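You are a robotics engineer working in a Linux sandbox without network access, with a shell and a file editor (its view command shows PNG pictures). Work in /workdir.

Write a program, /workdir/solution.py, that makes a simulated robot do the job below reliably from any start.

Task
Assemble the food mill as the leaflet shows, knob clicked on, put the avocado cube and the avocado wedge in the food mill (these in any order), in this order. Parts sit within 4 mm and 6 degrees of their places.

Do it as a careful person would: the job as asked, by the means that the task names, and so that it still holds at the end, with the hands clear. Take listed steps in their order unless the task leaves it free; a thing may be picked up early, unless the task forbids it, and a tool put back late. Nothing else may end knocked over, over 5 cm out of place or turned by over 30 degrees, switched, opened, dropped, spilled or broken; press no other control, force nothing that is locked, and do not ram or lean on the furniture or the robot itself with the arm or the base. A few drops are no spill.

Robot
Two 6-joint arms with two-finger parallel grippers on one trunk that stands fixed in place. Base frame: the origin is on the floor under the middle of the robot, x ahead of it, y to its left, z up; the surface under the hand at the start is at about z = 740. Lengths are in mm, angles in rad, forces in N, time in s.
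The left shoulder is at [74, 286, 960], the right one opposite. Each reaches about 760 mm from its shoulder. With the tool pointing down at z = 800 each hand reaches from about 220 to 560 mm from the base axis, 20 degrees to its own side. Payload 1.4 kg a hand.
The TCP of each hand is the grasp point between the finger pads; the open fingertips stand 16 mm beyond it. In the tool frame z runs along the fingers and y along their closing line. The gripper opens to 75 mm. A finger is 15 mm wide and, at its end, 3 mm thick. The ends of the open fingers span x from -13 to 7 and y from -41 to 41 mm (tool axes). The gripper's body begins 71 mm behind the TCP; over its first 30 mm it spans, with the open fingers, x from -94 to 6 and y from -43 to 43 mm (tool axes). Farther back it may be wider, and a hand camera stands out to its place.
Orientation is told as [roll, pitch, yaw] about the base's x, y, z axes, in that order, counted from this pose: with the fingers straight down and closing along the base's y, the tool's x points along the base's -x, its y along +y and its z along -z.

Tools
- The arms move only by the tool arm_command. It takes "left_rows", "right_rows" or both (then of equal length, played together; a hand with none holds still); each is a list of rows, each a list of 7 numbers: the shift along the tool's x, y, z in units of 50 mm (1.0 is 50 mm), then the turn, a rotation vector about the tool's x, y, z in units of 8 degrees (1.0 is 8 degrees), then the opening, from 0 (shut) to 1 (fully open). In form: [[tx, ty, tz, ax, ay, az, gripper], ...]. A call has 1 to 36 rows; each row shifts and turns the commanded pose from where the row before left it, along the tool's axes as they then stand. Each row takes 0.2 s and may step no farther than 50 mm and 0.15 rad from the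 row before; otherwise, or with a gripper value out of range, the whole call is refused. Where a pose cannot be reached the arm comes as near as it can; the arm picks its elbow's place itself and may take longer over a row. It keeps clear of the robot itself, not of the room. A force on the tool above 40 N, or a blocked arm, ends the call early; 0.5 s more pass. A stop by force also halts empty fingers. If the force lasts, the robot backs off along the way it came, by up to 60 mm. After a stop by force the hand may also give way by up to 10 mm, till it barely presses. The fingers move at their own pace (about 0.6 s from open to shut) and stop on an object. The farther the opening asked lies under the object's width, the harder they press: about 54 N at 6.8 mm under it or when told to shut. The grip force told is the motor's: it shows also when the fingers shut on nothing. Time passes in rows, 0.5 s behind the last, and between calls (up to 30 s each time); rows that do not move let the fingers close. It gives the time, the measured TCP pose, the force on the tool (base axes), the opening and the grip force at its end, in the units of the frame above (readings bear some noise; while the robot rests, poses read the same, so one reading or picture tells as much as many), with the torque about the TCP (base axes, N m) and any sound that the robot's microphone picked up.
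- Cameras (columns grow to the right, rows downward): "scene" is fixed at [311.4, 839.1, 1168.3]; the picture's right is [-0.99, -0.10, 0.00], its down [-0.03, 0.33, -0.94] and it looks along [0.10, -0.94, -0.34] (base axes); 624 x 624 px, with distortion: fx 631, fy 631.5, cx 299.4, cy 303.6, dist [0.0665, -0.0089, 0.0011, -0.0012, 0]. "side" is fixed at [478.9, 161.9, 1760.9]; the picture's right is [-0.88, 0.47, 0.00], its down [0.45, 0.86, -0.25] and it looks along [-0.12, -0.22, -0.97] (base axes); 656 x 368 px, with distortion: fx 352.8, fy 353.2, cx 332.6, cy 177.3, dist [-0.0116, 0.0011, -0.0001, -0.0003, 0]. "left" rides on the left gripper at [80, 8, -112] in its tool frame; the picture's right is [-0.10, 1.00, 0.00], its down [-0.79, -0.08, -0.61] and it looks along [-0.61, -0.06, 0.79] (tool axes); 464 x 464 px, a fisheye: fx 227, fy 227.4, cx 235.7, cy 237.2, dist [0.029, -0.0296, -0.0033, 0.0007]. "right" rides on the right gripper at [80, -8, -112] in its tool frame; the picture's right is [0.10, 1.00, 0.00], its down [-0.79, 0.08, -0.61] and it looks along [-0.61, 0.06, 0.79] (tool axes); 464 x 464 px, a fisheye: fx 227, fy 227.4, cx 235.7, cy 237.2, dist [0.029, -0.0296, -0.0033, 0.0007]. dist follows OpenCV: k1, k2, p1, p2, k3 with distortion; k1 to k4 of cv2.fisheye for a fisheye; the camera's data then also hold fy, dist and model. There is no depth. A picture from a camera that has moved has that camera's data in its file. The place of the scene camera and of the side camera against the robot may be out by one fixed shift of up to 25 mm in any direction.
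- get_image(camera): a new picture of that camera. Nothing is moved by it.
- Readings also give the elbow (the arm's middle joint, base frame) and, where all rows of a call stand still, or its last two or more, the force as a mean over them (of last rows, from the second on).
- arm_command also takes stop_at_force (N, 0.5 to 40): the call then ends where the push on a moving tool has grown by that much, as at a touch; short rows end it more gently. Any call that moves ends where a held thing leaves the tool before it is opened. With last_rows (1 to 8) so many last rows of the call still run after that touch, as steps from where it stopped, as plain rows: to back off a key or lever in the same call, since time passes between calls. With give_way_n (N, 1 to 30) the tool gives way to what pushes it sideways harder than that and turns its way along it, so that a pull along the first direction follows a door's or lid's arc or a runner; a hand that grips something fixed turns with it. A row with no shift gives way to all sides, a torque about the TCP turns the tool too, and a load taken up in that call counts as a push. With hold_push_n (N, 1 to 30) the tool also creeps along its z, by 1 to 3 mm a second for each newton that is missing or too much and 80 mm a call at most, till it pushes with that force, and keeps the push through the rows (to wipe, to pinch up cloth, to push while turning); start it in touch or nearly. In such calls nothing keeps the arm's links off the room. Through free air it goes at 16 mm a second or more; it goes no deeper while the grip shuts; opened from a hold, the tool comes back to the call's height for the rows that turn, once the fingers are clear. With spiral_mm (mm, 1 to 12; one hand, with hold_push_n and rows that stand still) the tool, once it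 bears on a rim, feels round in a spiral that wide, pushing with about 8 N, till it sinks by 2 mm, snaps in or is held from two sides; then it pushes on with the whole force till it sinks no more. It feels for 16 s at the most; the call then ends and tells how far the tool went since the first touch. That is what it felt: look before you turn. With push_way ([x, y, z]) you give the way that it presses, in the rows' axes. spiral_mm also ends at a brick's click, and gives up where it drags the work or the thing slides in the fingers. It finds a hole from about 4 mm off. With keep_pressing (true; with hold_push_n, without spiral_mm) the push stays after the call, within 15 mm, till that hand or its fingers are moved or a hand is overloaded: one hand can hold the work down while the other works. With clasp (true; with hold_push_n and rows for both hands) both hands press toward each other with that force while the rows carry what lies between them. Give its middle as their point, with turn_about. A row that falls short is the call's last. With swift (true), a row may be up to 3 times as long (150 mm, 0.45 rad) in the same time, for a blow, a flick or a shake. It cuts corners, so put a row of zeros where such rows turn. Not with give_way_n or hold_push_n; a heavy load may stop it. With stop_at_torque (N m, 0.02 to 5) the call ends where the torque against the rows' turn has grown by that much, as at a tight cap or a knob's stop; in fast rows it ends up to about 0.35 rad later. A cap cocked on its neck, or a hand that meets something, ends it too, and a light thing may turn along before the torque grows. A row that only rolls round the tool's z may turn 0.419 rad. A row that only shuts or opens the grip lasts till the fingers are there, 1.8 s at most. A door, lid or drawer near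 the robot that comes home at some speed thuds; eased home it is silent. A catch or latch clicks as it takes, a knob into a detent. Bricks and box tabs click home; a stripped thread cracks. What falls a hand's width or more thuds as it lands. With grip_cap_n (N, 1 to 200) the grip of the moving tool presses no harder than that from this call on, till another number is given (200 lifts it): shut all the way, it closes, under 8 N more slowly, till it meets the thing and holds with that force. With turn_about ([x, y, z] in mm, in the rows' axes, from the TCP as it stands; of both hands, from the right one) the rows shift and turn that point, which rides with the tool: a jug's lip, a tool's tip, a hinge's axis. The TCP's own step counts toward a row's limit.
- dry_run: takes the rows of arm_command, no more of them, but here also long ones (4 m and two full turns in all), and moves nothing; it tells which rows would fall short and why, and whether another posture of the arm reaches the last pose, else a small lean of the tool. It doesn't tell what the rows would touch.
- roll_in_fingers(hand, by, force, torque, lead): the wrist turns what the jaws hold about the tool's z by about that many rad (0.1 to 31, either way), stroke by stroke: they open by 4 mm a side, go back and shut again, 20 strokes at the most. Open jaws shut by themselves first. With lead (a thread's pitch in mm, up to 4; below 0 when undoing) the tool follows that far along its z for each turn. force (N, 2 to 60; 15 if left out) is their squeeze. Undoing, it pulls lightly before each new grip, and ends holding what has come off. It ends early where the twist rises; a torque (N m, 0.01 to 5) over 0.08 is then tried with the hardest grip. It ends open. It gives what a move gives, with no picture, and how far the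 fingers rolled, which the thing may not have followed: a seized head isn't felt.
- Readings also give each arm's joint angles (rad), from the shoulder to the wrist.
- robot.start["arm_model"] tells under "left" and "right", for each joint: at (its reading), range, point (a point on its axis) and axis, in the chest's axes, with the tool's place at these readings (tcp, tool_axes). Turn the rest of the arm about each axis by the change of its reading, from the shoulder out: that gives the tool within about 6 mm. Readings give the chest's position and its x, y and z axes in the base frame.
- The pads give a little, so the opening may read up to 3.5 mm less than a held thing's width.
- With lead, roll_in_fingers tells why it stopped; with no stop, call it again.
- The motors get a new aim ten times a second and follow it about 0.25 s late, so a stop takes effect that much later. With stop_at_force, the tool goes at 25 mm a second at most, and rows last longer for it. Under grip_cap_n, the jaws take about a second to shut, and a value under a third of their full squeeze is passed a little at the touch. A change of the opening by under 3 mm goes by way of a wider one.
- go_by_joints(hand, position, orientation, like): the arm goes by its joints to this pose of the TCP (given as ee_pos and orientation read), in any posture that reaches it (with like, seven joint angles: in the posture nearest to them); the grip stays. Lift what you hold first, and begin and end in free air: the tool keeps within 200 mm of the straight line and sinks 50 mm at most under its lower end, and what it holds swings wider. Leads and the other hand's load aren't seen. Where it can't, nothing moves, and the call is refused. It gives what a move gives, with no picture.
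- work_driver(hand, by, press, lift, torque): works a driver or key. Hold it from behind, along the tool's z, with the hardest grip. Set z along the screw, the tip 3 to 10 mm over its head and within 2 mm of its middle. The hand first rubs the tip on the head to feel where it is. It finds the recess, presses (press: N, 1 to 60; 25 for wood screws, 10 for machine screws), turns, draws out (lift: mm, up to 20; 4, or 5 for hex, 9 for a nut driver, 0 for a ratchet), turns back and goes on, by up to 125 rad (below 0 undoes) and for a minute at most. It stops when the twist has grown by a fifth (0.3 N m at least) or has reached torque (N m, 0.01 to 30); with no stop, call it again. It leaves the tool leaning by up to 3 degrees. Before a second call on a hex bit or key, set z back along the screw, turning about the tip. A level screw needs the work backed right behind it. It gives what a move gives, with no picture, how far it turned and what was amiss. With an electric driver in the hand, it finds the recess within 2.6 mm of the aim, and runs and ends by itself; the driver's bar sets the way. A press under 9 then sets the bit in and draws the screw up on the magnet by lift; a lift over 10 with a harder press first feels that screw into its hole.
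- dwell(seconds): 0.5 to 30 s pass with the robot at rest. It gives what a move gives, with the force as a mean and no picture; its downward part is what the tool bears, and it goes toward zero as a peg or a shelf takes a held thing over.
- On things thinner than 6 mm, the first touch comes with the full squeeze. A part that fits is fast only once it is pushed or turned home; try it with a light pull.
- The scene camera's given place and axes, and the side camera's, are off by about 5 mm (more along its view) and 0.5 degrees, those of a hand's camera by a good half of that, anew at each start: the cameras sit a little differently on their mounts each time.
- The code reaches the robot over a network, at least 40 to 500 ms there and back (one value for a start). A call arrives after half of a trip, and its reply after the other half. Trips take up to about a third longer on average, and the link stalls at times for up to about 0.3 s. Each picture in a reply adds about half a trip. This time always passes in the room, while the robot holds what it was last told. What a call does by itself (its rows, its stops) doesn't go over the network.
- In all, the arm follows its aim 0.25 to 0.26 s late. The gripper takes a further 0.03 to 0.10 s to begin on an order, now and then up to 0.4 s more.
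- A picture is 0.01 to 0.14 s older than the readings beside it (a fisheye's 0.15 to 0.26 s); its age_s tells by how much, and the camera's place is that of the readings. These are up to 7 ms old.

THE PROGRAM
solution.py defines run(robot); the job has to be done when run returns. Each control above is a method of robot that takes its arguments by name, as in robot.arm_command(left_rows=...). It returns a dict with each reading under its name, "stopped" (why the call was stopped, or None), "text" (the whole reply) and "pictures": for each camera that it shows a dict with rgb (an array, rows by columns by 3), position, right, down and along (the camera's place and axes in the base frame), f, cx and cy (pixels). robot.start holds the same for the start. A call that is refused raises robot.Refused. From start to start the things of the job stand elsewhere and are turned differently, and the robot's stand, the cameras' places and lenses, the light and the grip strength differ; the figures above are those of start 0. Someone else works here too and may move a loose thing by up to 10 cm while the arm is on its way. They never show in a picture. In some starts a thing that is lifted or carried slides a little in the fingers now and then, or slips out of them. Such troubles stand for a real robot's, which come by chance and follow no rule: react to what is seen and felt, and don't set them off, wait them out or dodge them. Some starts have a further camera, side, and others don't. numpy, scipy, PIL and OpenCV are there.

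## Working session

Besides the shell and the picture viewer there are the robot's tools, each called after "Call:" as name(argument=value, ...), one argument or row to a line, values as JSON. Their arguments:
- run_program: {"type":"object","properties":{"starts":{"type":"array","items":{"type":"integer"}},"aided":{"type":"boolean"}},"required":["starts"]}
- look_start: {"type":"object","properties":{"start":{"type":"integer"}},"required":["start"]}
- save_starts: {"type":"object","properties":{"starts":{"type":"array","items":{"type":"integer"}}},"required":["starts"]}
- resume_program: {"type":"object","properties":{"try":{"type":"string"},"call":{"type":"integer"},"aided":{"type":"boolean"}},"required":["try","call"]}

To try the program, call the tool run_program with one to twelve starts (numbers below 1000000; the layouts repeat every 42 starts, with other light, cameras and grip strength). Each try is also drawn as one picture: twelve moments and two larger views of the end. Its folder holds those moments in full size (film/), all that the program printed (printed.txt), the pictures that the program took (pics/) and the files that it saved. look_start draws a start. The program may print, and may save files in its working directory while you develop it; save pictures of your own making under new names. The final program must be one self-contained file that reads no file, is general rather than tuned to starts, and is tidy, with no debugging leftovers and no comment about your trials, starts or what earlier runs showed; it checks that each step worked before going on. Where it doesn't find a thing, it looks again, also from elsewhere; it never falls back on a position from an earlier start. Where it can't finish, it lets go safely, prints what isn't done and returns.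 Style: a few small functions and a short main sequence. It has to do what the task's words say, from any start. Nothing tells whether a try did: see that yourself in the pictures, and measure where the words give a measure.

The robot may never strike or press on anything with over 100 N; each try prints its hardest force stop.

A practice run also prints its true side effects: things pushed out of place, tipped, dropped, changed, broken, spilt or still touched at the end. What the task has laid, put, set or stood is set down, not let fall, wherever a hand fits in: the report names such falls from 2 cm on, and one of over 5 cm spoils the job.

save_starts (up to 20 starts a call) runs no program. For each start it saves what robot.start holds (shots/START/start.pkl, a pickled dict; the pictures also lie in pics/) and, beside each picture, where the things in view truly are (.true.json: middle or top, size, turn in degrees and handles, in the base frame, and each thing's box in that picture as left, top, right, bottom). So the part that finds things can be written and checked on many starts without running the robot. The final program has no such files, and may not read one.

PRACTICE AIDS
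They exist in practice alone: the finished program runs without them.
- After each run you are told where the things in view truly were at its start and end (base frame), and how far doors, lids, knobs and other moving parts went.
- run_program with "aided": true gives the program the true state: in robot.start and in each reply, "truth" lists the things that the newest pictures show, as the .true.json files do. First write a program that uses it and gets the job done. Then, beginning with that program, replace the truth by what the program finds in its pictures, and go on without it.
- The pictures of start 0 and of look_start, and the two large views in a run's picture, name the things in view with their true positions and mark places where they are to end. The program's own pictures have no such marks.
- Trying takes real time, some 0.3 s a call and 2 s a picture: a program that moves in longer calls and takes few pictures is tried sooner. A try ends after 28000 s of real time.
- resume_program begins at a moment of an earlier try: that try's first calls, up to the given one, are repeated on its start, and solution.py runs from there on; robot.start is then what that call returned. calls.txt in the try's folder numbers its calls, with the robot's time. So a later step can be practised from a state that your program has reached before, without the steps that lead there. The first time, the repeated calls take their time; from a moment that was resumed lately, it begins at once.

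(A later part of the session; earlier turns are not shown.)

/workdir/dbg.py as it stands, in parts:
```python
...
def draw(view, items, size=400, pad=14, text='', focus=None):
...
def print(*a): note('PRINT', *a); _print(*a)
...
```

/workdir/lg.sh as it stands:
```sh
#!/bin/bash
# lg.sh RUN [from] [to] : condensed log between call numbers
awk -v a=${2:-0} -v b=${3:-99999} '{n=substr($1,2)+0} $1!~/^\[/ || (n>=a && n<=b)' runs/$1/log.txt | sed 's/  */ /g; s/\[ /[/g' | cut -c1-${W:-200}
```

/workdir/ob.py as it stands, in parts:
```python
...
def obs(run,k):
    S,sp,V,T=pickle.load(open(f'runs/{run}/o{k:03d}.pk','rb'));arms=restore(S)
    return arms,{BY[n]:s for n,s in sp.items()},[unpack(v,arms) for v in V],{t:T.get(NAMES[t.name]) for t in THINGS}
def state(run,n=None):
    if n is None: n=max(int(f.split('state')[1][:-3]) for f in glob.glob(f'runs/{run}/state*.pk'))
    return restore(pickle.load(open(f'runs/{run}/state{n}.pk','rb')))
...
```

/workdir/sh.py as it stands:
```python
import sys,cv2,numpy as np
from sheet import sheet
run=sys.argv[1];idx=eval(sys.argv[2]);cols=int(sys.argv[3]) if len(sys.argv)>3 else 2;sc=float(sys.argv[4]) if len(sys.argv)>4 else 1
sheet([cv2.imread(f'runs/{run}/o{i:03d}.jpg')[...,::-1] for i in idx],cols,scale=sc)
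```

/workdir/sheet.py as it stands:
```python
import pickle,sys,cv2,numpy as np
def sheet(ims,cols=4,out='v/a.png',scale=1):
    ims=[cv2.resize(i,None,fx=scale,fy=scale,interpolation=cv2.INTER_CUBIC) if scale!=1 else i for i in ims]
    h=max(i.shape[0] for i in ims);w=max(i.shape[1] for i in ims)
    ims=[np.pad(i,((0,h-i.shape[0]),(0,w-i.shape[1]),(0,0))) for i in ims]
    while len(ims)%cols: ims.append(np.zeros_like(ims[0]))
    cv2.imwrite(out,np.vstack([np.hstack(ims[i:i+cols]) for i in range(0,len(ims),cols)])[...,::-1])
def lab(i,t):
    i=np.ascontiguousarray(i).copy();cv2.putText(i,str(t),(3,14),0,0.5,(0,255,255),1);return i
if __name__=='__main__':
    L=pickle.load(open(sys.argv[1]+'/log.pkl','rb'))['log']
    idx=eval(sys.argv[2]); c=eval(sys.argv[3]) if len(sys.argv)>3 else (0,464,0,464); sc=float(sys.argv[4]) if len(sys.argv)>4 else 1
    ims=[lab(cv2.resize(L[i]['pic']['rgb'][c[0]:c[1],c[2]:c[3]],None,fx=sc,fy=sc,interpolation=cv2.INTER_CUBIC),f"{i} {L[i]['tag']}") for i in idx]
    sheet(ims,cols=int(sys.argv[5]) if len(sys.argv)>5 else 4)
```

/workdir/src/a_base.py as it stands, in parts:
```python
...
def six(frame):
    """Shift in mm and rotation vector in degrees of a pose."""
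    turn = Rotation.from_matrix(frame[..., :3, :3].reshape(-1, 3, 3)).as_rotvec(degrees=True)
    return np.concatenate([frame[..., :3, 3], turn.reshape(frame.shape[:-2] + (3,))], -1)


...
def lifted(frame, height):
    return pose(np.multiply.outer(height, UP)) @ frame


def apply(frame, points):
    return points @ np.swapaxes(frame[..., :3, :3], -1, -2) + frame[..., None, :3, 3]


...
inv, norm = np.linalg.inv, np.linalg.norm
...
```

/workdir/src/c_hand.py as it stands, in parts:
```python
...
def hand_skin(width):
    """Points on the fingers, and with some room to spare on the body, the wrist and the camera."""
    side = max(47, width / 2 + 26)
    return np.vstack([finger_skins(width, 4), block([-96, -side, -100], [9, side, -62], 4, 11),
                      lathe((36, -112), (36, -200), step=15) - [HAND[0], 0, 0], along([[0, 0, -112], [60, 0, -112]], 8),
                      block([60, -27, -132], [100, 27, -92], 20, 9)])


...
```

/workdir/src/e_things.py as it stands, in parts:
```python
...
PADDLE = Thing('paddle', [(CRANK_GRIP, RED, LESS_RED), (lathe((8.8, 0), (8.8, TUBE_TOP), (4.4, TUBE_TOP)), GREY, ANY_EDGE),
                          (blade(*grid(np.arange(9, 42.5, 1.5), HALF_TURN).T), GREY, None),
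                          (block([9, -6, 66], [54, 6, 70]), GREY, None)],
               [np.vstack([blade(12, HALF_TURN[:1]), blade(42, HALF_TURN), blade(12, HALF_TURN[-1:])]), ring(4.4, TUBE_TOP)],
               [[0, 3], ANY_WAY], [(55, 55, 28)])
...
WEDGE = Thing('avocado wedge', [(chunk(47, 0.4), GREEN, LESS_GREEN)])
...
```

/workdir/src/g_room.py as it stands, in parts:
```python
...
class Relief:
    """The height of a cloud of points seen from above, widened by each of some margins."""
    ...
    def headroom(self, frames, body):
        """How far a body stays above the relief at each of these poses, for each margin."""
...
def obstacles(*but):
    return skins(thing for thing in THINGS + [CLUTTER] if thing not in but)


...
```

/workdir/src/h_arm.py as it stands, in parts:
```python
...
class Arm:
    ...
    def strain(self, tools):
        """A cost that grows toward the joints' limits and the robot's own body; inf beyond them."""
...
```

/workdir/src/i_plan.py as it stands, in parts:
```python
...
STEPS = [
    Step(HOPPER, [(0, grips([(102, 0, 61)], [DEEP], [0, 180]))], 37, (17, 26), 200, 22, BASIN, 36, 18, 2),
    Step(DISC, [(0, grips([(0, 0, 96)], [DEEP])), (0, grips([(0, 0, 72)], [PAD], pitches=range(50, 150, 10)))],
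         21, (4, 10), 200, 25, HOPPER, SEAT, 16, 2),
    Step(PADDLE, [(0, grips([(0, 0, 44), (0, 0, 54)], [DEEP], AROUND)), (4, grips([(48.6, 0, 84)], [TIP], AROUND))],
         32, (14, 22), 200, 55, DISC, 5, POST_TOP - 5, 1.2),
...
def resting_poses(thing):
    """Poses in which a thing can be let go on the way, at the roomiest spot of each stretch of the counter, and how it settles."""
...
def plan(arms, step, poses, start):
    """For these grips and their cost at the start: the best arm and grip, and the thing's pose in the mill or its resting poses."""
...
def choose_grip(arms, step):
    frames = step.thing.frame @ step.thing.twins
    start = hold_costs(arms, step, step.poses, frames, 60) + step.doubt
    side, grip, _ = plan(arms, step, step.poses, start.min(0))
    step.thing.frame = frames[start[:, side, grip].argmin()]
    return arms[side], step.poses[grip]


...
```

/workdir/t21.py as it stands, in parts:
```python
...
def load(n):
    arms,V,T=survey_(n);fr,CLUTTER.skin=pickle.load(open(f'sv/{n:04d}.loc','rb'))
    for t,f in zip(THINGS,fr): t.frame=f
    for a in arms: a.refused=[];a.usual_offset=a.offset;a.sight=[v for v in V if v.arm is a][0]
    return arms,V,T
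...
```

Call:
run_program(
  starts=[3,5,8,23],
  aided=true,
)

```text
start 3: the program ran to its end; ended at 981 s after 496 calls; force stops 0; side effects: none; picture: runs/022_start3/film.png
truly, at the start (base frame, mm): yellow pudding basin middle [368.0, 42.0, 776.0], turned 22.0 degrees; mill hopper middle [471.0, 313.0, 774.0], turned 74.0 degrees; sieve disc middle [581.0, -123.0, 793.0], turned -90.0 degrees; crank paddle middle [463.0, -160.0, 800.0], turned -6.0 degrees; coil spring middle [332.0, -263.0, 750.0], turned 116.0 degrees; lock knob middle [280.0, -212.0, 749.0], turned 109.0 degrees; avocado cube middle [546.0, 36.0, 756.0], turned -114.0 degrees; food mill top [461.0, 276.0, 765.0], turned -16.0 degrees; avocado wedge middle [528.0, -20.0, 756.0], turned -102.0 degrees; oak peg board middle [449.0, -186.0, 757.0], turned -96.0 degrees; blue tasting dish middle [537.0, 8.0, 744.0], turned -108.0 degrees; condensed milk tin middle [347.0, -375.0, 773.0], turned -90.0 degrees; sprinkles jar middle [432.0, -375.0, 777.0], turned -90.0 degrees; chocolate tub middle [557.0, -297.0, 767.0], turned -90.0 degrees; vanilla bottle middle [510.0, -383.0, 781.0], turned -90.0 degrees; wafer box middle [590.0, -383.0, 780.0], turned -90.0 degrees
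truly, at the end (base frame, mm): yellow pudding basin middle [368.0, 42.0, 776.0], turned 21.0 degrees; mill hopper middle [348.0, 9.0, 810.0], turned -121.0 degrees; sieve disc middle [367.0, 43.0, 833.0], turned -48.0 degrees; crank paddle middle [373.0, 48.0, 834.0], turned 40.0 degrees; coil spring middle [367.0, 43.0, 865.0], turned -149.0 degrees; lock knob middle [367.0, 43.0, 885.0], turned 62.0 degrees; avocado cube middle [339.0, 51.0, 801.0], turned -168.0 degrees; food mill top [368.0, 42.0, 802.0], turned 149.0 degrees; avocado wedge middle [379.0, 15.0, 815.0], turned -6.0 degrees; condensed milk tin middle [347.0, -375.0, 773.0], turned -90.0 degrees; sprinkles jar middle [432.0, -375.0, 777.0], turned -90.0 degrees; brown carton left bottom flap middle [360.0, -515.0, 748.0], turned to 0.0 degrees (shut 90.0, open 0.0); brown carton front bottom flap middle [356.0, -540.0, 742.0], turned to 0.0 degrees (shut 90.0, open 0.0); vanilla bottle middle [510.0, -383.0, 781.0], turned -90.0 degrees; brown carton left wall middle [450.0, -515.0, 748.0], turned to 2.0 degrees (shut 90.0, open 0.0); oak peg board middle [448.0, -186.0, 757.0], turned -96.0 degrees
truly, parts that move: brown carton left bottom flap turns from 90 (shut) to 0 (open) degrees: 0 at the start, 0 to 0 on the way, 0 at the end; brown carton front bottom flap turns from 90 (shut) to 0 (open) degrees: 0 at the start, 0 to 0 on the way, 0 at the end; brown carton left wall turns from 90 (shut) to 0 (open) degrees: 2 at the start, 2 to 2 on the way, 2 at the end; brown carton left top flap turns from 90 (shut) to 0 (open) degrees: 0 at the start, 0 to 0 on the way, 0 at the end; brown carton front top flap turns from 90 (shut) to 0 (open) degrees: 0 at the start, 0 to 0 on the way, 0 at the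 end
Trouble: the disc is not where it was.
Trouble: the fingers missed the avocado wedge.
The mill is assembled and both pieces of avocado are in it.

start 5: the program ran to its end; ended at 636 s after 327 calls; force stops 0; side effects: none; picture: runs/022_start5/film.png
truly, at the start (base frame, mm): yellow pudding basin middle [378.0, 117.0, 776.0], turned -103.0 degrees; mill hopper middle [390.0, 335.0, 774.0], turned -91.0 degrees; sieve disc middle [544.0, -16.0, 793.0], turned -89.0 degrees; crank paddle middle [415.0, -53.0, 800.0], turned 5.0 degrees; coil spring middle [533.0, 114.0, 750.0], turned 29.0 degrees; lock knob middle [279.0, -192.0, 752.0], turned -165.0 degrees; avocado cube middle [240.0, -136.0, 756.0], turned -10.0 degrees; food mill top [390.0, 373.0, 765.0], turned 179.0 degrees; avocado wedge middle [298.0, -140.0, 756.0], turned 2.0 degrees; blue tasting dish middle [269.0, -138.0, 744.0], turned -4.0 degrees; oak peg board middle [407.0, -82.0, 757.0], turned -85.0 degrees; condensed milk tin middle [297.0, -275.0, 773.0], turned -90.0 degrees; sprinkles jar middle [382.0, -275.0, 777.0], turned -90.0 degrees; chocolate tub middle [507.0, -197.0, 767.0], turned -90.0 degrees; vanilla bottle middle [460.0, -283.0, 781.0], turned -90.0 degrees; wafer box middle [540.0, -283.0, 780.0], turned -90.0 degrees
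truly, at the end (base frame, mm): yellow pudding basin middle [378.0, 117.0, 776.0], turned -103.0 degrees; mill hopper middle [280.0, 274.0, 774.0], turned 61.0 degrees; sieve disc middle [544.0, -16.0, 793.0], turned -89.0 degrees; crank paddle middle [415.0, -53.0, 800.0], turned 5.0 degrees; coil spring middle [533.0, 114.0, 750.0], turned 29.0 degrees; lock knob middle [279.0, -192.0, 752.0], turned -165.0 degrees; avocado cube middle [240.0, -136.0, 756.0], turned -10.0 degrees; food mill top [261.0, 241.0, 765.0], turned -29.0 degrees; avocado wedge middle [298.0, -140.0, 756.0], turned 2.0 degrees; brown carton left bottom flap middle [310.0, -415.0, 748.0], turned to 0.0 degrees (shut 90.0, open 0.0); condensed milk tin middle [297.0, -275.0, 773.0], turned -90.0 degrees; brown carton front bottom flap middle [306.0, -440.0, 742.0], turned to 0.0 degrees (shut 90.0, open 0.0); sprinkles jar middle [382.0, -275.0, 777.0], turned -90.0 degrees; brown carton left wall middle [400.0, -415.0, 748.0], turned to 2.0 degrees (shut 90.0, open 0.0); brown carton middle [400.0, -440.0, 742.0], turned -90.0 degrees; vanilla bottle middle [460.0, -283.0, 781.0], turned -90.0 degrees
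truly, parts that move: brown carton left bottom flap turns from 90 (shut) to 0 (open) degrees: 0 at the start, 0 to 0 on the way, 0 at the end; brown carton front bottom flap turns from 90 (shut) to 0 (open) degrees: 0 at the start, 0 to 0 on the way, 0 at the end; brown carton left wall turns from 90 (shut) to 0 (open) degrees: 2 at the start, 2 to 2 on the way, 2 at the end; brown carton left top flap turns from 90 (shut) to 0 (open) degrees: 0 at the start, 0 to 0 on the way, 0 at the end; brown carton front top flap turns from 90 (shut) to 0 (open) degrees: 0 at the start, 0 to 0 on the way, 0 at the end
Trouble: the hopper does not go home.
Trouble: the hopper does not go home.
Trouble: the hopper does not go home.
Not done: hopper, disc, paddle, spring, knob, avocado wedge, avocado cube

start 8: the program ran to its end; ended at 886 s after 450 calls; force stops 0; side effects: none; picture: runs/022_start8/film.png
truly, at the start (base frame, mm): yellow pudding basin middle [436.0, -28.0, 776.0], turned 88.0 degrees; mill hopper middle [397.0, 163.0, 774.0], turned 172.0 degrees; sieve disc middle [529.0, -187.0, 793.0], turned 15.0 degrees; crank paddle middle [275.0, -95.0, 767.0], turned -55.0 degrees; coil spring middle [254.0, -304.0, 750.0], turned -79.0 degrees; lock knob middle [310.0, -243.0, 752.0], turned -112.0 degrees; avocado cube middle [259.0, -222.0, 756.0], turned 96.0 degrees; food mill top [435.0, 158.0, 765.0], turned 82.0 degrees; avocado wedge middle [248.0, -166.0, 756.0], turned 108.0 degrees; blue tasting dish middle [253.0, -194.0, 744.0], turned 102.0 degrees; oak peg board middle [386.0, -237.0, 757.0], turned -82.0 degrees; condensed milk tin middle [297.0, -425.0, 773.0], turned -90.0 degrees; sprinkles jar middle [382.0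, -425.0, 777.0], turned -90.0 degrees; chocolate tub middle [507.0, -347.0, 767.0], turned -90.0 degrees; vanilla bottle middle [460.0, -433.0, 781.0], turned -90.0 degrees; wafer box middle [540.0, -433.0, 780.0], turned -90.0 degrees
truly, at the end (base frame, mm): yellow pudding basin middle [436.0, -28.0, 776.0], turned 88.0 degrees; mill hopper middle [417.0, 5.0, 810.0], turned 121.0 degrees; sieve disc middle [436.0, -28.0, 833.0], turned 39.0 degrees; crank paddle middle [444.0, -29.0, 834.0], turned -10.0 degrees; coil spring middle [436.0, -28.0, 865.0], turned -56.0 degrees; lock knob middle [436.0, -28.0, 885.0], turned 110.0 degrees; avocado cube middle [259.0, -222.0, 756.0], turned 96.0 degrees; food mill top [436.0, -28.0, 802.0], turned 31.0 degrees; avocado wedge middle [433.0, -5.0, 801.0], turned 83.0 degrees; condensed milk tin middle [297.0, -425.0, 773.0], turned -90.0 degrees; sprinkles jar middle [382.0, -425.0, 777.0], turned -90.0 degrees; vanilla bottle middle [460.0, -433.0, 781.0], turned -90.0 degrees; brown carton left bottom flap middle [310.0, -565.0, 748.0], turned to 0.0 degrees (shut 90.0, open 0.0); oak peg board middle [386.0, -237.0, 757.0], turned -82.0 degrees; brown carton left wall middle [400.0, -565.0, 748.0], turned to 2.0 degrees (shut 90.0, open 0.0); chocolate tub middle [507.0, -347.0, 767.0], turned -90.0 degrees
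truly, parts that move: brown carton left bottom flap turns from 90 (shut) to 0 (open) degrees: 0 at the start, 0 to 0 on the way, 0 at the end; brown carton left wall turns from 90 (shut) to 0 (open) degrees: 2 at the start, 2 to 2 on the way, 2 at the end; brown carton front bottom flap turns from 90 (shut) to 0 (open) degrees: 0 at the start, 0 to 0 on the way, 0 at the end; brown carton left top flap turns from 90 (shut) to 0 (open) degrees: 0 at the start, 0 to 0 on the way, 0 at the end; brown carton front top flap turns from 90 (shut) to 0 (open) degrees: 0 at the start, 0 to 0 on the way, 0 at the end
Trouble: the avocado wedge is not in its place.
Trouble: the avocado wedge is not where it was.
Trouble: the avocado wedge is not where it was.
Not done: avocado wedge, avocado cube

start 23: the program ran to its end; ended at 464 s after 200 calls; force stops 0; side effects: mill presser is still touched; picture: runs/022_start23/film.png
truly, at the start (base frame, mm): yellow pudding basin middle [393.0, -75.0, 776.0], turned -174.0 degrees; mill hopper middle [454.0, 169.0, 774.0], turned 112.0 degrees; sieve disc middle [636.0, -215.0, 793.0], turned -104.0 degrees; crank paddle middle [588.0, -50.0, 767.0], turned 30.0 degrees; coil spring middle [684.0, -78.0, 747.0], turned 47.0 degrees; lock knob middle [656.0, -124.0, 749.0], turned -93.0 degrees; avocado cube middle [381.0, -263.0, 756.0], turned -86.0 degrees; food mill top [468.0, 134.0, 765.0], turned 22.0 degrees; avocado wedge middle [391.0, -320.0, 756.0], turned -74.0 degrees; blue tasting dish middle [386.0, -291.0, 744.0], turned -80.0 degrees; condensed milk tin middle [397.0, -475.0, 773.0], turned -90.0 degrees; can lid middle [530.0, 520.0, 752.0], turned -90.0 degrees; oak peg board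 middle [500.0, -272.0, 757.0], turned -90.0 degrees; sprinkles jar middle [482.0, -475.0, 777.0], turned -90.0 degrees; churn bridge middle [605.0, 433.0, 759.0], turned 0.0 degrees; bridge rest middle [605.0, 433.0, 747.0], turned 0.0 degrees
truly, at the end (base frame, mm): yellow pudding basin middle [393.0, -75.0, 776.0], turned -174.0 degrees; mill hopper middle [367.0, -47.0, 810.0], turned 133.0 degrees; sieve disc middle [394.0, -76.0, 833.0], turned -38.0 degrees; crank paddle middle [278.0, 420.0, 994.0], turned 101.0 degrees; coil spring middle [684.0, -78.0, 747.0], turned 47.0 degrees; lock knob middle [656.0, -124.0, 749.0], turned -93.0 degrees; avocado cube middle [381.0, -263.0, 756.0], turned -86.0 degrees; food mill top [393.0, -75.0, 802.0], turned 43.0 degrees; avocado wedge middle [391.0, -320.0, 756.0], turned -74.0 degrees; condensed milk tin middle [397.0, -475.0, 773.0], turned -90.0 degrees; blue tasting dish middle [386.0, -291.0, 744.0], turned -80.0 degrees; sprinkles jar middle [482.0, -475.0, 777.0], turned -90.0 degrees; oak peg board middle [500.0, -272.0, 757.0], turned -90.0 degrees; vanilla bottle middle [560.0, -483.0, 781.0], turned -90.0 degrees; brown carton left bottom flap middle [410.0, -615.0, 748.0], turned to 0.0 degrees (shut 90.0, open 0.0); brown carton front bottom flap middle [406.0, -640.0, 742.0], turned to 0.0 degrees (shut 90.0, open 0.0)
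truly, parts that move: brown carton left bottom flap turns from 90 (shut) to 0 (open) degrees: 0 at the start, 0 to 0 on the way, 0 at the end; brown carton front bottom flap turns from 90 (shut) to 0 (open) degrees: 0 at the start, 0 to 0 on the way, 0 at the end
Trouble: no grip brings the paddle to its place.
Trouble: no grip brings the paddle to its place.
Trouble: no grip brings the paddle to its place.
Not done: paddle, spring, knob, avocado wedge, avocado cube
```

```bash
cd /workdir; ./lg.sh 022_start5 44 125 | grep -v -E 'find|fingers' | cut -c1-230 | head -60
```

```text
[44 104s] knob tilt 90 0.16 -0.05
[44 104s] ==== DO hopper
[44 104s] GRIP hopper left h-92 p-15 q[0.3 0.6 1.9 0.8 1.8 -1.2] 0.5
[46 140s] approach True left [395.6 267.8 806.3] off [1.4 0.9 2.5] trunk 167
[47 140s] best_move hopper [-0.1 -1.5 -0.1] 0deg
[47 140s] o1 hopper moved [0.5 0.1 0.7] drift tilt0.3 z741.4 hop0.91(947) T[390. 335. 774.] y-91 t0
[48 143s] shift [-0. -0.1 -0.4] z848.5 lag[2.1 0.3 2.6] F[-0. 0. 1.1] w36.9
[49 145s] shift [-0.8 -0.5 0. ] z828.9 lag[1.2 -0.2 2.7] F[-0.7 0.8 1. ] w36.9
[50 145s] best_move hopper [0. 0. 0.] 0deg
[50 145s] o2 hopper moved [0.2 -0.8 -0.2] drift [0.1 -0.8 -0.3] tilt0.3 z741.2 hop0.91(948)/0.86(985) T[390. 335. 774.] y-91 t0
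[51 147s] shift [-0.7 0.1 -0.4] z814.3 lag[1.8 -0.2 2.6] F[0. 0.5 1.4] w36.9
[52 149s] shift [-2.5 0.3 -0.4] z806.3 lag[-0.7 0.1 2.4] F[-1.3 0.9 1.4] w36.9
[53 149s] best_move hopper [-0. 0.1 -1.5] 0deg
[53 149s] o3 hopper moved [0. -0.3 1.2] drift [0. -0.2 -0.3] [-0. -0.2 -0.3] tilt0.3 z740.9 hop0.91(948)/0.86(985)/0.83(993) T[390. 335. 774.] y-91 t0
[55 154s] shift [-3.4 0.6 -8.8] z807.1 lag[-2.5 0.3 -6.8] F[1. 0.1 -3.4] w21.6
[56 155s] shift [0.6 -1.5 -1. ] z816.1 lag[-1.9 -1.2 -7.9] F[-0.3 0.7 -3. ] w21.6
[57 157s] shift [0.3 0.2 0.6] z826.6 lag[-1.6 -1. -7.4] F[0.3 0.5 -3.6] w21.6
[57 157s] GOAL mill [382.8 111.7 775.2] h70 p-15 q[0. 0.6 1.7 0.9 1.3 1.2] 0.3
[59 165s] approach True left [416.7 204.8 840.6] off [1. 3.8 -3.6] trunk 202
[61 173s] WATCHER [306.8 149.8 953. ] q[1.3 0.4 1.8 -0. 2.4 0.5] room 38
[63 173s] best_move basin [1.5 3. 0. ] 0deg
[63 173s] best_move hopper [0.1 0.3 1.5] 0deg
[63 173s] o4 hopper moved [-0.4 1.3 -0.8] drift [-0.3 1.8 0.7] [2.9 -0.1 -2.4] tilt2.4 rel[1.2 5.8 86.8] hop0.74(869)/0.63(756) bas0.00(0)/0.71(335) T[393. 158. 861.] y71 t2
[64 179s] shift [1.4 0.8 -0. ] z883.5 lag[1.8 4.1 -3.8] F[-0.7 -0.7 -1.1] w21.6
[65 181s] shift [0.4 0.3 0.3] z872.8 lag[2.1 4.3 -3.4] F[0.4 -0.5 -0.6] w21.6
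[67 181s] o5 hopper moved [-0.4 0.5 0.3] drift [-0.4 0.5 0.4] [0.1 0. 0.1] tilt0.0 rel[-0.9 -0.1 69. ] hop0.74(868)/0.77(776) bas0.00(0)/0.47(286) T[392. 154. 841.] y71 t1
[68 184s] shift [0.3 0.8 0.2] z866.7 lag[1.6 4.3 -3. ] F[0. -0.2 -0.8] w21.6
[69 185s] shift [-0.1 0.3 -1.2] z861.3 lag[1.5 4.6 -4.2] F[0.9 -0.4 -1.1] w21.6
[71 185s] o6 hopper moved [-1.1 0.4 0.1] drift [-1. 0.3 0.1] [-0.1 0. -0.2] tilt0.1 rel[-1.7 0.2 57.1] hop0.75(867)/0.75(734) bas0.00(0)/0.44(256) T[392. 154. 829.] y71 t1
[72 188s] shift [-0.1 0.6 1.1] z857.7 lag[1.1 4.8 -2.9] F[-0.4 0. -1.1] w21.6
[73 189s] shift [1.1 -0.1 -0.3] z850.3 lag[2.1 4.8 -3.2] F[-0.1 0.5 -1.1] w21.6
[74 191s] shift [1.2 -1.2 4.7] z849.3 lag[3.3 3.5 1.4] F[-0.5 0.1 1. ] w21.6
[75 192s] shift [1.5 -2.8 8.3] z846.9 lag[4.8 0.7 9.6] F[-0.9 1.6 3.9] w21.6
[77 192s] o7 hopper moved [-1.3 0.8 0.5] drift [-1.4 0.6 0.3] [-0.3 -0. -0.5] tilt1.7 rel[0.7 -4.6 45.3] hop0.72(869)/0.43(750) bas0.00(0)/0.88(204) T[395. 151. 817.] y71 t2
[77 192s] LOWER 9.3
[78 196s] shift [-3.2 4.9 -19.9] z877.9 lag[1.3 4.5 -9.8] F[-0.3 -0. -3.5] w21.6
[79 198s] shift [0.4 2. 0.6] z883.4 lag[2. 6.3 -9.2] F[1.2 0.3 -2.1] w21.6
[80 199s] shift [0.3 -0.7 5.1] z876.8 lag[2.3 5.5 -4.4] F[-0.4 0.3 -1. ] w21.6
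[82 199s] o8 hopper moved [2.1 -0.2 -0.2] drift [2.2 -0. 0. ] [0.1 0.1 0.4] tilt0.4 rel[2.4 -1.7 72.7] hop0.75(869)/0.73(755) bas0.00(0)/0.58(303) T[395. 153. 844.] y71 t1
[83 203s] shift [-0. -0.8 0.3] z866.8 lag[1.7 4. -4.1] F[1.2 0.5 -1. ] w21.6
[84 204s] shift [-0.6 -0. 0.6] z863.1 lag[1.1 4. -3.6] F[-1.2 0.2 -1.2] w21.6
[86 204s] o9 hopper moved [-0.6 0.3 -0. ] drift [-0.5 0.3 0. ] [-0. 0. -0.] tilt0.2 rel[-1.9 -0.9 58.8] hop0.75(866)/0.78(702) bas0.00(0)/0.48(260) T[392. 153. 831.] y71 t1
[87 208s] shift [-0.5 0.3 -6. ] z892.7 lag[0.3 3.3 -9.6] F[-1. -0.1 -3.6] w21.6
[88 209s] shift [0.7 1.6 2.9] z886.5 lag[1. 4.9 -6.6] F[3. 0.2 -2. ] w21.6
[89 211s] shift [2. -1.1 4.6] z877.3 lag[2.9 3.7 -2.1] F[0.2 0.7 -0.9] w21.6
[91 211s] o10 hopper moved [0.8 0.1 -0.3] drift [0.8 0.1 -0.3] [0.1 0. 0.2] tilt0.9 rel[3.3 -1.4 72.1] hop0.74(869)/0.73(761) bas0.00(0)/0.57(299) T[396. 153. 844.] y71 t1
[92 214s] shift [-0.8 0.9 -1.1] z865.5 lag[1.7 4.3 -2.9] F[-0.1 -0.2 -1.1] w21.6
[93 216s] shift [-0.3 0. -0. ] z862.6 lag[1.4 4.4 -2.9] F[-0.7 0.1 -1.5] w21.6
[95 216s] o11 hopper moved [-0.9 -0.4 0.2] drift [-0.8 -0.4 0.2] [-0. 0. -0.1] tilt0.4 rel[-2.4 -1. 58.4] hop0.75(866)/0.80(720) bas0.00(0)/0.49(258) T[392. 153. 830.] y71 t1
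[96 218s] shift [0.6 0.4 0.8] z857.5 lag[1.4 4.1 -1.9] F[-1.4 -0. -1. ] w21.6
[97 220s] shift [1. 0.2 -0.5] z850.2 lag[2.3 4.4 -2.4] F[-0.8 0. -0.9] w21.6
[98 221s] shift [0.9 -1.7 3.9] z848.6 lag[3.2 2.6 1.4] F[-2.3 0.1 0.6] w21.6
[99 223s] shift [1.6 -2.4 7.9] z846.6 lag[4.8 0.1 9.2] F[0.7 1. 3.4] w21.6
[101 223s] o12 hopper moved [-0.8 0.7 0.7] drift [-0.7 0.7 0.8] [-0.4 -0. -0.5] tilt1.8 rel[0.8 -4.2 44.6] hop0.74(867)/0.65(744) bas0.00(0)/0.85(205) T[394. 150. 816.] y71 t2
[101 223s] LOWER 8.6
[102 227s] shift [-4.3 5.2 -18. ] z880.7 lag[0.8 4.3 -9. ] F[-0.2 0.8 -3.6] w21.6
[103 228s] shift [-0. 2.4 0.9] z884.7 lag[1. 6.5 -8.2] F[0.4 0.2 -2.4] w21.6
[104 230s] shift [0.5 -0.4 4.8] z877.6 lag[1.5 5.9 -3.7] F[0.1 -0.4 -1.1] w21.6
[106 230s] o13 hopper moved [1.1 -0.7 -0.5] drift [1.1 -0.8 -0.5] [0.3 0.1 0.5] tilt0.8 rel[1.5 -1.9 72. ] hop0.75(870)/0.73(764) bas0.00(0)/0.53(297) T[395. 152. 844.] y71 t1
[107 233s] shift [1.1 -0.4 -0.4] z866.2 lag[1.7 4.8 -4. ] F[-0. -0.2 -1.4] w21.6
```

```bash
cd /workdir; export OMP_NUM_THREADS=1 OPENBLAS_NUM_THREADS=1; python3 sh.py 022_start5 [6,7] 1 1.5; ./lg.sh 022_start3 44 2000 | grep -E 'DO|GRIP|GOAL|SITS|LOWER|GREEN|PRINT|TEXT|STOP|DRY|WATCH' | cut -c1-150
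```

```text
[44 94s] ==== DO hopper
[44 94s] GRIP hopper left h76 p10 q[-0.2 0.7 1.5 0.8 1.7 1.1] 0.4
[57 143s] GOAL mill [368.6 45.7 776.3] h-120 p10 q[0.9 0.7 1.4 0.9 1.4 -1.1] 0.2
[62 158s] WATCHER [497.4 -18.1 921.6] q[0.4 0.8 1. 1. 0.8 -0.8] room 38
[87 183s] LOWER 1.4
[92 190s] SITS True [-0.3 1.6 1.6]
[96 206s] ==== DO disc
[96 206s] GRIP disc right h16 p35 q[0.3 0.8 1.3 0.4 1.6 0.1] 0.2
[99 211s] PRINT Trouble: the disc is not where it was.
[143 307s] ==== DO disc
[143 307s] GRIP disc right h10 p30 q[0.3 0.9 1.2 0.6 1.6 0.1] 0.2
[156 355s] GOAL mill [368.2 46.6 781.6] h50 p30 q[0.8 0.5 1.7 0.5 1.6 -0. ] 0.1
[160 367s] WATCHER [363.2 185.5 837.3] q[0. 0.1 2.7 -0.4 1. 0.6] room 53
[176 383s] LOWER 1.6
[181 389s] SITS True [0.6 0.9 1.6]
[185 403s] ==== DO paddle
[185 403s] GRIP paddle right h4 p23 q[0.4 0.5 1.9 0.3 1.7 0.3] 0.5
[198 429s] GOAL mill [368.7 47.8 788.2] h50 p25 q[0.8 0.6 1.6 0.5 1.6 -0. ] 0.5
[202 441s] WATCHER [201. 55.6 902.2] q[1.3 -0.1 2.4 0.5 1.8 -0.8] room 42
[234 477s] LOWER -1.4
[239 484s] SITS True [-0.5 -0.7 -2.2]
[243 501s] ==== DO spring
[243 501s] GRIP spring right h-39 p20 q[0.2 0.3 2.4 0.2 1.8 0.8] 0.5
[256 520s] GOAL mill [368.9 46.4 858.8] h50 p20 q[0.8 0.6 1.4 0.8 1.6 -0. ] 0.4
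[260 533s] WATCHER [202.4 54.5 901.9] q[1.3 -0.1 2.4 0.5 1.8 -0.8] room 47
[277 551s] LOWER 1.9
[282 558s] SITS True [-0. -0.3 3.1]
[286 574s] ==== DO knob
[286 574s] GRIP knob right h79 p20 q[0.3 0.2 2.6 0.2 1.3 -1. ] 0.2
[299 595s] GOAL mill [368.7 46.2 877.1] h30 p20 q[0.9 0.6 1.3 0.9 1.7 0.3] 0.2
[303 605s] WATCHER [369.7 230.3 910.3] q[-0. 0.1 2.1 0.6 1.1 0.5] room 53
[317 620s] TEXT heard: snap
[319 620s] LOWER -0.4
[329 640s] ==== DO avocado wedge
[329 640s] GRIP avocado wedge right h29 p30 q[0.6 0.9 1.3 0.3 1.6 0.1] 8.5
[342 672s] PRINT Trouble: the fingers missed the avocado wedge.
[386 769s] ==== DO avocado wedge
[386 769s] GRIP avocado wedge right h70 p40 q[0.5 1. 1.2 0.3 1.1 -0.6] 3.6
[399 824s] GOAL mill [386.8 9.7 818.9] h110 p24 q[0.7 0.6 1.7 0.6 1.3 -1.1] 3.4
[403 836s] WATCHER [307.5 152.4 942.1] q[0.5 -0.5 2.5 0.4 1.7 1.3] room 38
[441 880s] LOWER -2.5
[446 887s] GREEN True [np.float32(0.43499604), np.float32(0.4515558)]
[450 901s] ==== DO avocado cube
[450 901s] GRIP avocado cube right h45 p40 q[0.6 1. 1.3 0.1 1.4 -0.1] 1.9
[463 925s] GOAL mill [335.5 53.1 794.7] h-3 p25 q[1. 0.7 1.6 0.6 1.9 1. ] -0.4
[467 938s] WATCHER [428.4 202.1 896.9] q[-0. 0.5 1.7 0.8 0.9 0. ] room 39
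[487 961s] LOWER -1.2
[492 967s] GREEN True [np.float32(0.122635946), np.float32(0.17811403)]
[496 981s] PRINT The mill is assembled and both pieces of avocado are in it.
```

View /workdir/v/a.png

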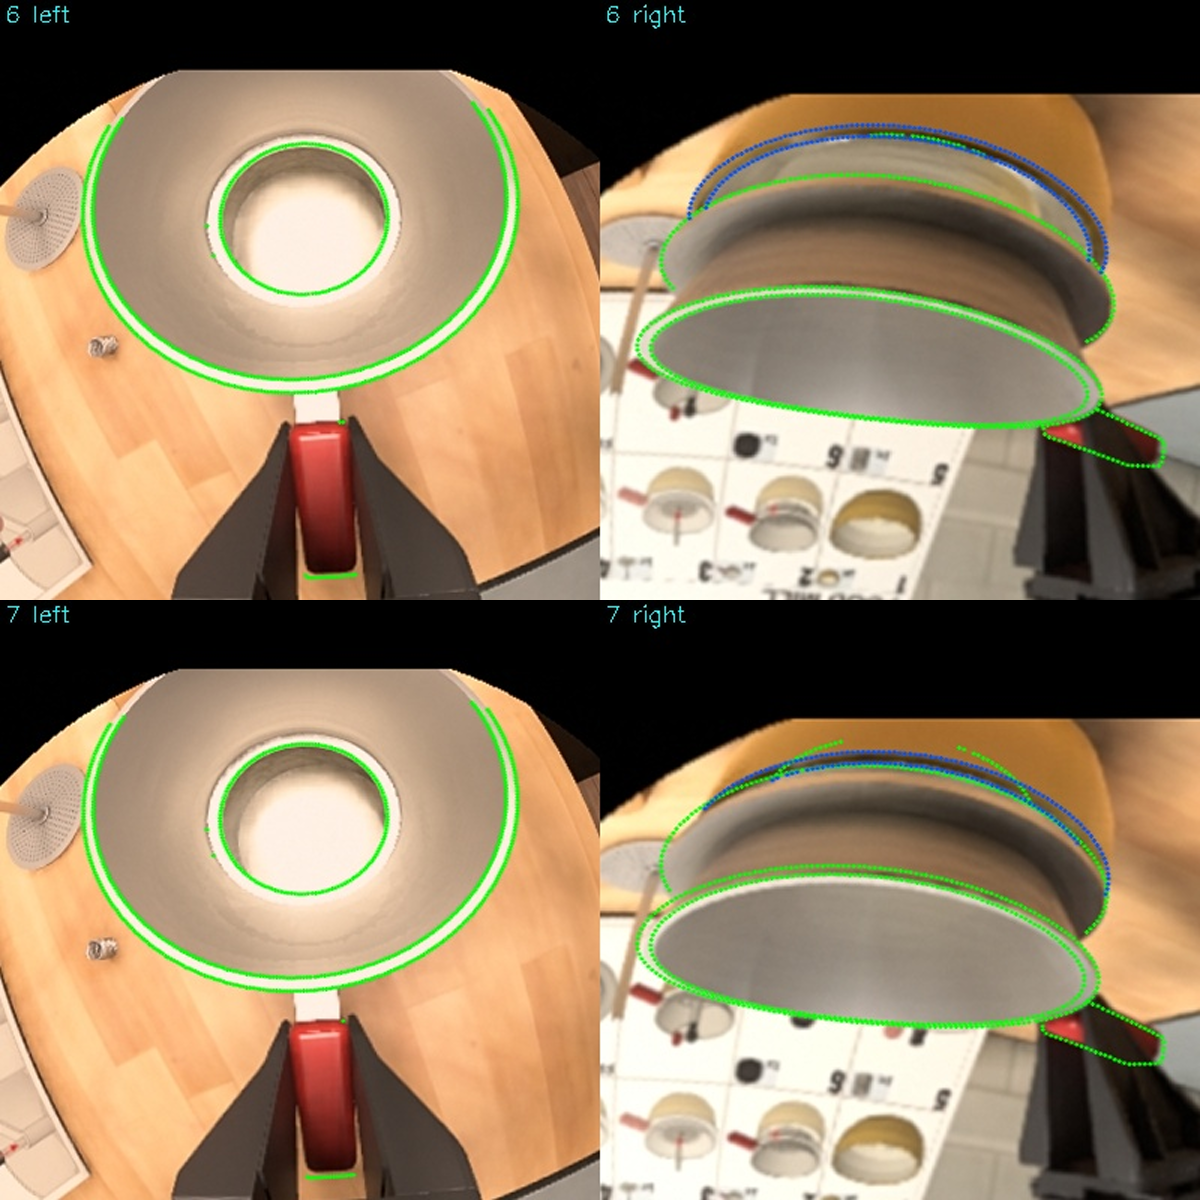

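```bash
cd /workdir; export OMP_NUM_THREADS=1 OPENBLAS_NUM_THREADS=1; ./lg.sh 022_start3 96 100 | cut -c1-200; ./lg.sh 022_start3 143 150 | grep -E 'disc' | cut -c1-200;  ./lg.sh 022_start3 329 342 | cut -c1-200; echo; ./lg.sh 022_start8 44 2000 | grep -E 'DO|GRIP|GOAL|SITS|LOWER|GREEN|PRINT|TEXT|STOP|DRY|WATCH|find avocado wedge' | cut -c1-150; echo;  ./lg.sh 022_start23 44 2000 | grep -E 'DO|GRIP|GOAL|SITS|LOWER|GREEN|PRINT|TEXT|STOP|DRY|WATCH|paddle' | cut -c1-180
```

```text
[96 206s] fingers 74.8 0.2N
[96 206s] ==== DO disc
[96 206s] GRIP disc right h16 p35 q[0.3 0.8 1.3 0.4 1.6 0.1] 0.2
[98 211s] approach True right [578.7 -117.6 838.5] off [1.7 -1.6 0.6] trunk 270
[99 211s] best_move disc [-2.9 -12.4 -6.1] 0deg
[99 211s] o11 disc moved [-2. 1. 2.9] drift tilt0.1 z738.3 dis0.20(243) T[592. -173. 793.] y-87 t0
[99 211s] PRINT Trouble: the disc is not where it was.
[143 307s] find disc 0.84 [595.9 -166.5 794.2] t0 T[592. -173. 793.] y-87 t0
[143 307s] ==== DO disc
[143 307s] GRIP disc right h10 p30 q[0.3 0.9 1.2 0.6 1.6 0.1] 0.2
[146 341s] best_move disc [-1.2 -0.1 -0.9] 0deg
[146 341s] o12 disc moved [0.4 0.8 0.9] drift tilt0.0 z741.3 dis0.84(256) T[592. -173. 793.] y-87 t0
[149 345s] best_move disc [1.1 -1.3 -1.3] 0deg
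[149 345s] o13 disc moved [-0.7 0.4 1.2] drift [0.3 -0.8 -0. ] tilt0.0 z741.2 dis0.83(256)/0.80(307) T[592. -173. 793.] y-87 t0
[329 640s] fingers 74.7 0.1N
[329 640s] ==== DO avocado wedge
[329 640s] GRIP avocado wedge right h29 p30 q[0.6 0.9 1.3 0.3 1.6 0.1] 8.5
[331 654s] approach True right [518.6 -15.1 766. ] off [0.6 -0.8 3.7] trunk 223
[332 654s] best_move avocado wedge [-1.1 2.7 0.5] 0deg
[332 654s] o45 avocado wedge moved [-3.3 -1.6 3.7] drift tilt0.0 z747.0 avo0.84(96) T[528. -20. 756.] y-102 t0
[333 656s] shift [1.8 0.4 0.8] z813.0 lag[1.4 -1.1 4.3] F[-0.4 -0.3 1.1] w59.7
[334 658s] shift [1. 0.4 -0. ] z792.2 lag[2.3 -0.6 4.3] F[-0.9 -0.4 1.2] w59.7
[335 658s] best_move avocado wedge [0.1 2.2 -2.9] 0deg
[335 658s] o46 avocado wedge moved [-1.2 -2.3 2.6] drift [-0.5 0.1 -0.5] tilt0.0 z746.7 avo0.76(96)/0.52(107) T[528. -20. 756.] y-102 t0
[336 660s] shift [0.5 0.7 -0.3] z777.7 lag[1.9 -0.6 3.5] F[0.8 0.2 1.1] w59.7
[337 661s] shift [-0.5 -0.3 -1.1] z768.8 lag[1.3 -0.9 2.5] F[0.5 0.3 1.3] w59.7
[338 661s] best_move avocado wedge [0.9 0.6 -1.1] 0deg
[338 661s] o47 avocado wedge moved [-1.2 -0.8 0.8] drift [-0.3 -0.2 -0.4] [0.1 -0.2 -0.2] tilt0.0 z746.4 avo0.73(96)/0.59(108)/0.36(111) T[528. -20. 756.] y-102 t0
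[339 667s] fingers 0.0 0.0N
[340 669s] fingers 60.0 0.0N
[341 670s] shift [-2.5 -0.9 -6. ] z772.7 lag[-1.8 -2.4 -5.6] F[0.3 0. -1.5] w60.0
[342 672s] shift [1.3 1. -0.7] z803.0 lag[-0.3 -1.4 -6.5] F[-0.2 -0. -0.8] w60.0
[342 672s] PRINT Trouble: the fingers missed the avocado wedge.

[44 92s] find avocado wedge 0.89 [250.3 -167.2 754.4] t0 T[248. -166. 756.] y108 t0
[44 92s] ==== DO hopper
[44 92s] GRIP hopper left h-9 p10 q[0.4 0.3 2.2 0.5 1.6 0.3] 0.0
[57 140s] GOAL mill [440.9 -30.3 776.3] h-60 p10 q[0.6 0.6 1.6 0.8 1.5 -0.4] 0.0
[61 150s] WATCHER [418.6 -157.2 892.6] q[0.1 0.2 2.7 -0.8 1. 0.9] room 76
[77 166s] LOWER 1.4
[82 172s] SITS True [-1.1 -0.4 1.9]
[86 185s] ==== DO disc
[86 185s] GRIP disc right h11 p20 q[0.2 0.7 1.4 0.7 1.6 0. ] 0.1
[99 203s] GOAL mill [441.3 -32. 782.2] h40 p20 q[0.6 0.6 1.4 0.8 1.5 -0.1] 0.0
[103 214s] WATCHER [436.1 107.3 838.9] q[0.2 0.4 2.4 -0.4 1.1 0.8] room 43
[128 238s] LOWER 1.0
[133 244s] SITS True [0.5 -0.3 1.2]
[137 258s] ==== DO paddle
[137 258s] GRIP paddle left h-95 p1 q[1.1 0.9 1.3 0.8 1.7 -0.5] 3.8
[150 283s] GOAL mill [440.6 -30.3 788.1] h-30 p54 q[0.8 0.5 2.1 -0.4 1.8 0.1] 3.6
[154 293s] WATCHER [487.5 -126. 934. ] q[0.2 0.6 1.4 0.8 1. 0.4] room 38
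[177 320s] LOWER -1.4
[182 327s] SITS True [0.7 0.4 -1.3]
[186 341s] ==== DO spring
[186 341s] GRIP spring left h-68 p45 q[1.3 1.1 1.1 0.1 1.6 0.1] 0.9
[199 364s] GOAL mill [440.6 -30.5 858.4] h-40 p45 q[0.7 0.4 1.8 0.1 1.6 0. ] 0.5
[203 375s] WATCHER [444.9 -165.5 920.9] q[0. 0.2 2.3 -0.1 0.9 0.9] room 48
[229 403s] LOWER -1.2
[234 410s] SITS True [0.6 -0.5 -2. ]
[238 424s] ==== DO knob
[238 424s] GRIP knob right h6 p8 q[0.2 0.4 2.3 0.3 1.5 0.1] 7.6
[251 447s] GOAL rest [289.9 -73.5 751.2] h-68 p-38 q[0.4 0.8 1.9 0.7 0.9 1.4] 7.2
[263 473s] GRIP knob right h124 p-20 q[1. 0.9 1.6 1. 1.8 -1. ] 0.7
[276 495s] GOAL mill [440.9 -30.3 877. ] h20 p70 q[0.7 0.3 2.4 -0.7 1.9 0.1] 0.4
[280 508s] WATCHER [493.9 83.3 911.4] q[0.3 0.8 1.2 1. 1.1 0.5] room 49
[294 523s] TEXT heard: snap
[296 523s] LOWER -0.0
[306 544s] ==== DO avocado wedge
[306 544s] GRIP avocado wedge right h18 p-20 q[0.5 0.7 1.9 0.9 1.5 0.2] 2.0
[319 567s] GOAL mill [423.2 -15.4 814.3] h-16 p40 q[0.8 0.5 1.9 0.3 2.1 0.9] 2.5
[323 580s] WATCHER [522.5 91.4 888.4] q[0.2 0.9 1.1 0.9 0.9 0.2] room 50
[343 602s] LOWER -1.2
[348 608s] GREEN False [np.float32(0.0), np.float32(0.05502614)]
[348 608s] PRINT Trouble: the avocado wedge is not in its place.
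[392 705s] find avocado wedge 0.38 [269.4 -223.8 755.8] t0 T[433. -5. 801.] y83 t8
[392 705s] ==== DO avocado wedge
[392 705s] GRIP avocado wedge right h-6 p-10 q[0.2 0.5 2.2 0.6 1.5 0.3] 2.1
[395 739s] PRINT Trouble: the avocado wedge is not where it was.
[439 832s] find avocado wedge 0.37 [261.7 -213.1 761.7] t0 T[433. -5. 801.] y83 t8
[439 832s] ==== DO avocado wedge
[439 832s] GRIP avocado wedge left h-68 p50 q[1.2 0.8 1.8 -0.4 1.6 0. ] 2.4
[442 869s] PRINT Trouble: the avocado wedge is not where it was.
[442 869s] PRINT Not done: avocado wedge, avocado cube

[44 92s] find paddle 0.65 [584.7 -78.5 767.9] t53 T[588. -50. 767.] y30 t57
[44 92s] ==== DO hopper
[44 92s] GRIP hopper left h-70 p10 q[0.3 0.6 1.7 0.7 1.4 -0.9] 0.1
[57 140s] GOAL mill [388.7 -94.6 777.5] h-50 p10 q[0.9 0.6 1.6 0.8 1.6 0. ] 0.0
[61 150s] WATCHER [371.7 -194.4 924.2] q[-0. -0.2 2.6 -0.2 0.9 0.6] room 43
[77 165s] LOWER 1.0
[82 171s] SITS True [0.4 -0.3 1. ]
[86 184s] ==== DO disc
[86 184s] GRIP disc right h11 p35 q[0.1 0.8 1.3 0.4 1.5 -0.1] 0.3
[99 203s] GOAL mill [389.1 -94.9 782.5] h80 p35 q[0.4 0.3 2. 0.5 1.1 -0.9] 0.1
[103 216s] WATCHER [222.1 -113.3 884.8] q[1.4 0.3 2. 0.1 2.1 -0.3] room 40
[119 232s] LOWER 1.2
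[124 238s] SITS True [1.2 -0.4 1. ]
[128 254s] ==== DO paddle
[128 254s] GRIP paddle left h-18 p39 q[0.6 1.3 0.8 0.4 1.3 0.2] 13.3
[131 267s] best_move paddle [2.3 -5.1 5. ] 0deg
[131 267s] o17 paddle moved [-0.3 1.3 1. ] drift tilt52.9 z750.4 pad0.73(293) T[588. -50. 767.] y30 t57
[134 271s] best_move paddle [0.2 -2. -0.7] 0deg
[134 271s] o18 paddle moved [0.1 0.5 -0.2] drift [-0.4 -0.8 0.1] tilt52.6 z749.2 pad0.73(292)/0.63(341) T[588. -50. 767.] y30 t57
[137 275s] best_move paddle [-1.7 1.4 2. ] 0deg
[137 275s] o19 paddle moved [1.1 -0.6 -0.7] drift [0.2 -0.1 -0. ] [0.3 0.1 0.6] tilt53.1 z750.9 pad0.68(293)/0.62(341)/0.54(311) T[588. -50. 767.] y30 t57
[141 282s] PRINT Trouble: no grip brings the paddle to its place.
[167 344s] ==== DO paddle
[167 344s] PRINT Trouble: no grip brings the paddle to its place.
[192 424s] ==== DO paddle
[192 424s] PRINT Trouble: no grip brings the paddle to its place.
[192 424s] PRINT Not done: paddle, spring, knob, avocado wedge, avocado cube
[200 464s] DRY left hand would fall short: row 20, 22, 23 (row 20: the arm would meet the robot's body; short by 29.0 mm and 0.0 rad; n
```

```bash
cd /workdir; export OMP_NUM_THREADS=1 OPENBLAS_NUM_THREADS=1; ls runs/022_start23/state* runs/022_start8/state* runs/022_start5/state* runs/022_start3/state*| tr '\n' ' '; cat > u10.py <<'E'
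from ob import *
arms=state('022_start23',167);arm=arms[0];st=STEPS[2];print(arm.load.name,arm.width,six(inv(arm.hold)))
poses=inv(arm.hold)[None];rests=resting_poses(PADDLE);print(rests.shape,np.unique(rests[:,0,:3,3].round(-1),axis=0)[:3])
tools=rests[:,0]@poses[0];hand=hand_skin(st.opening)
print('own',Relief(apply(rests[0,0],PADDLE.skin),(2,4.5)).headroom(tools[0],hand),'strain',np.sort(np.maximum(arm.strain(tools),arm.strain(lifted(tools,60))))[:5])
print('room',np.sort(Relief(obstacles(PADDLE)).headroom(tools,hand)[:,0])[-5:])
arms=state('022_start23',128);t=time.time();a,g=choose_grip(arms,st);print(a.name,six(g),plan.cost,time.time()-t)
tool=PADDLE.frame@g;print(Relief(apply(PADDLE.frame,PADDLE.skin),(2,4.5)).headroom(tool,hand),Relief(obstacles(PADDLE)).headroom(tool,hand),a.strain(tool),a.strain(lifted(tool,60)))
E
python3 u10.py; python3 sh.py 022_start23 [19] 1 1;cp v/a.png v/b.png; python3 - <<'E'
from ob import *
arms,sp,V,T=obs('022_start3',47);ims=[draw(v,[(WEDGE,WEDGE.frame)],size=400,pad=40) for v in V]
ims.append(cv2.imread('runs/022_start23/o019.jpg')[:,400:,::-1])
import re
ims+=[cv2.resize(cv2.imread(f)[...,::-1],(400,400)) for f in sorted(glob.glob('runs/022_start8/pics/*.png')) if 344<int(re.search(r'(\d+)_',f.split('/')[-1])[1])<350]
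print(glob.glob('runs/022_start8/pics/*')[:5])
sheet(ims,3)
E
```

```text
runs/022_start23/state128.pk runs/022_start23/state167.pk runs/022_start23/state192.pk runs/022_start23/state200.pk runs/022_start23/state44.pk runs/022_start23/state86.pk runs/022_start3/state143.pk runs/022_start3/state185.pk runs/022_start3/state243.pk runs/022_start3/state286.pk runs/022_start3/state329.pk runs/022_start3/state386.pk runs/022_start3/state44.pk runs/022_start3/state450.pk runs/022_start3/state496.pk runs/022_start3/state96.pk runs/022_start5/state151.pk runs/022_start5/state242.pk runs/022_start5/state327.pk runs/022_start5/state44.pk runs/022_start8/state137.pk runs/022_start8/state186.pk runs/022_start8/state238.pk runs/022_start8/state306.pk runs/022_start8/state392.pk runs/022_start8/state439.pk runs/022_start8/state44.pk runs/022_start8/state450.pk runs/022_start8/state86.pk paddle 16.8 [ -0.47   0.56  38.99  38.84  83.29 -39.16]
(72, 2, 4, 4) [[ 240. -220.  750.]
 [ 240. -210.  750.]
 [ 240. -200.  750.]]
own [-29.39 -34.01] strain [0.01 0.01 0.01 0.01 0.03]
room [8.91 8.91 8.91 8.91 8.91]
left [ -2.57   3.06  40.    39.04  83.72 -39.04] 13.28773575068851 7.956392049789429
[ 10.57 -30.06] [10.57 10.57 10.57 10.57] 0.7122220125284391 0.9495503535535813
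['runs/022_start8/pics/088_left.png', 'runs/022_start8/pics/151_right.png', 'runs/022_start8/pics/142_left.json', 'runs/022_start8/pics/328_left.png', 'runs/022_start8/pics/327_right.json']
```

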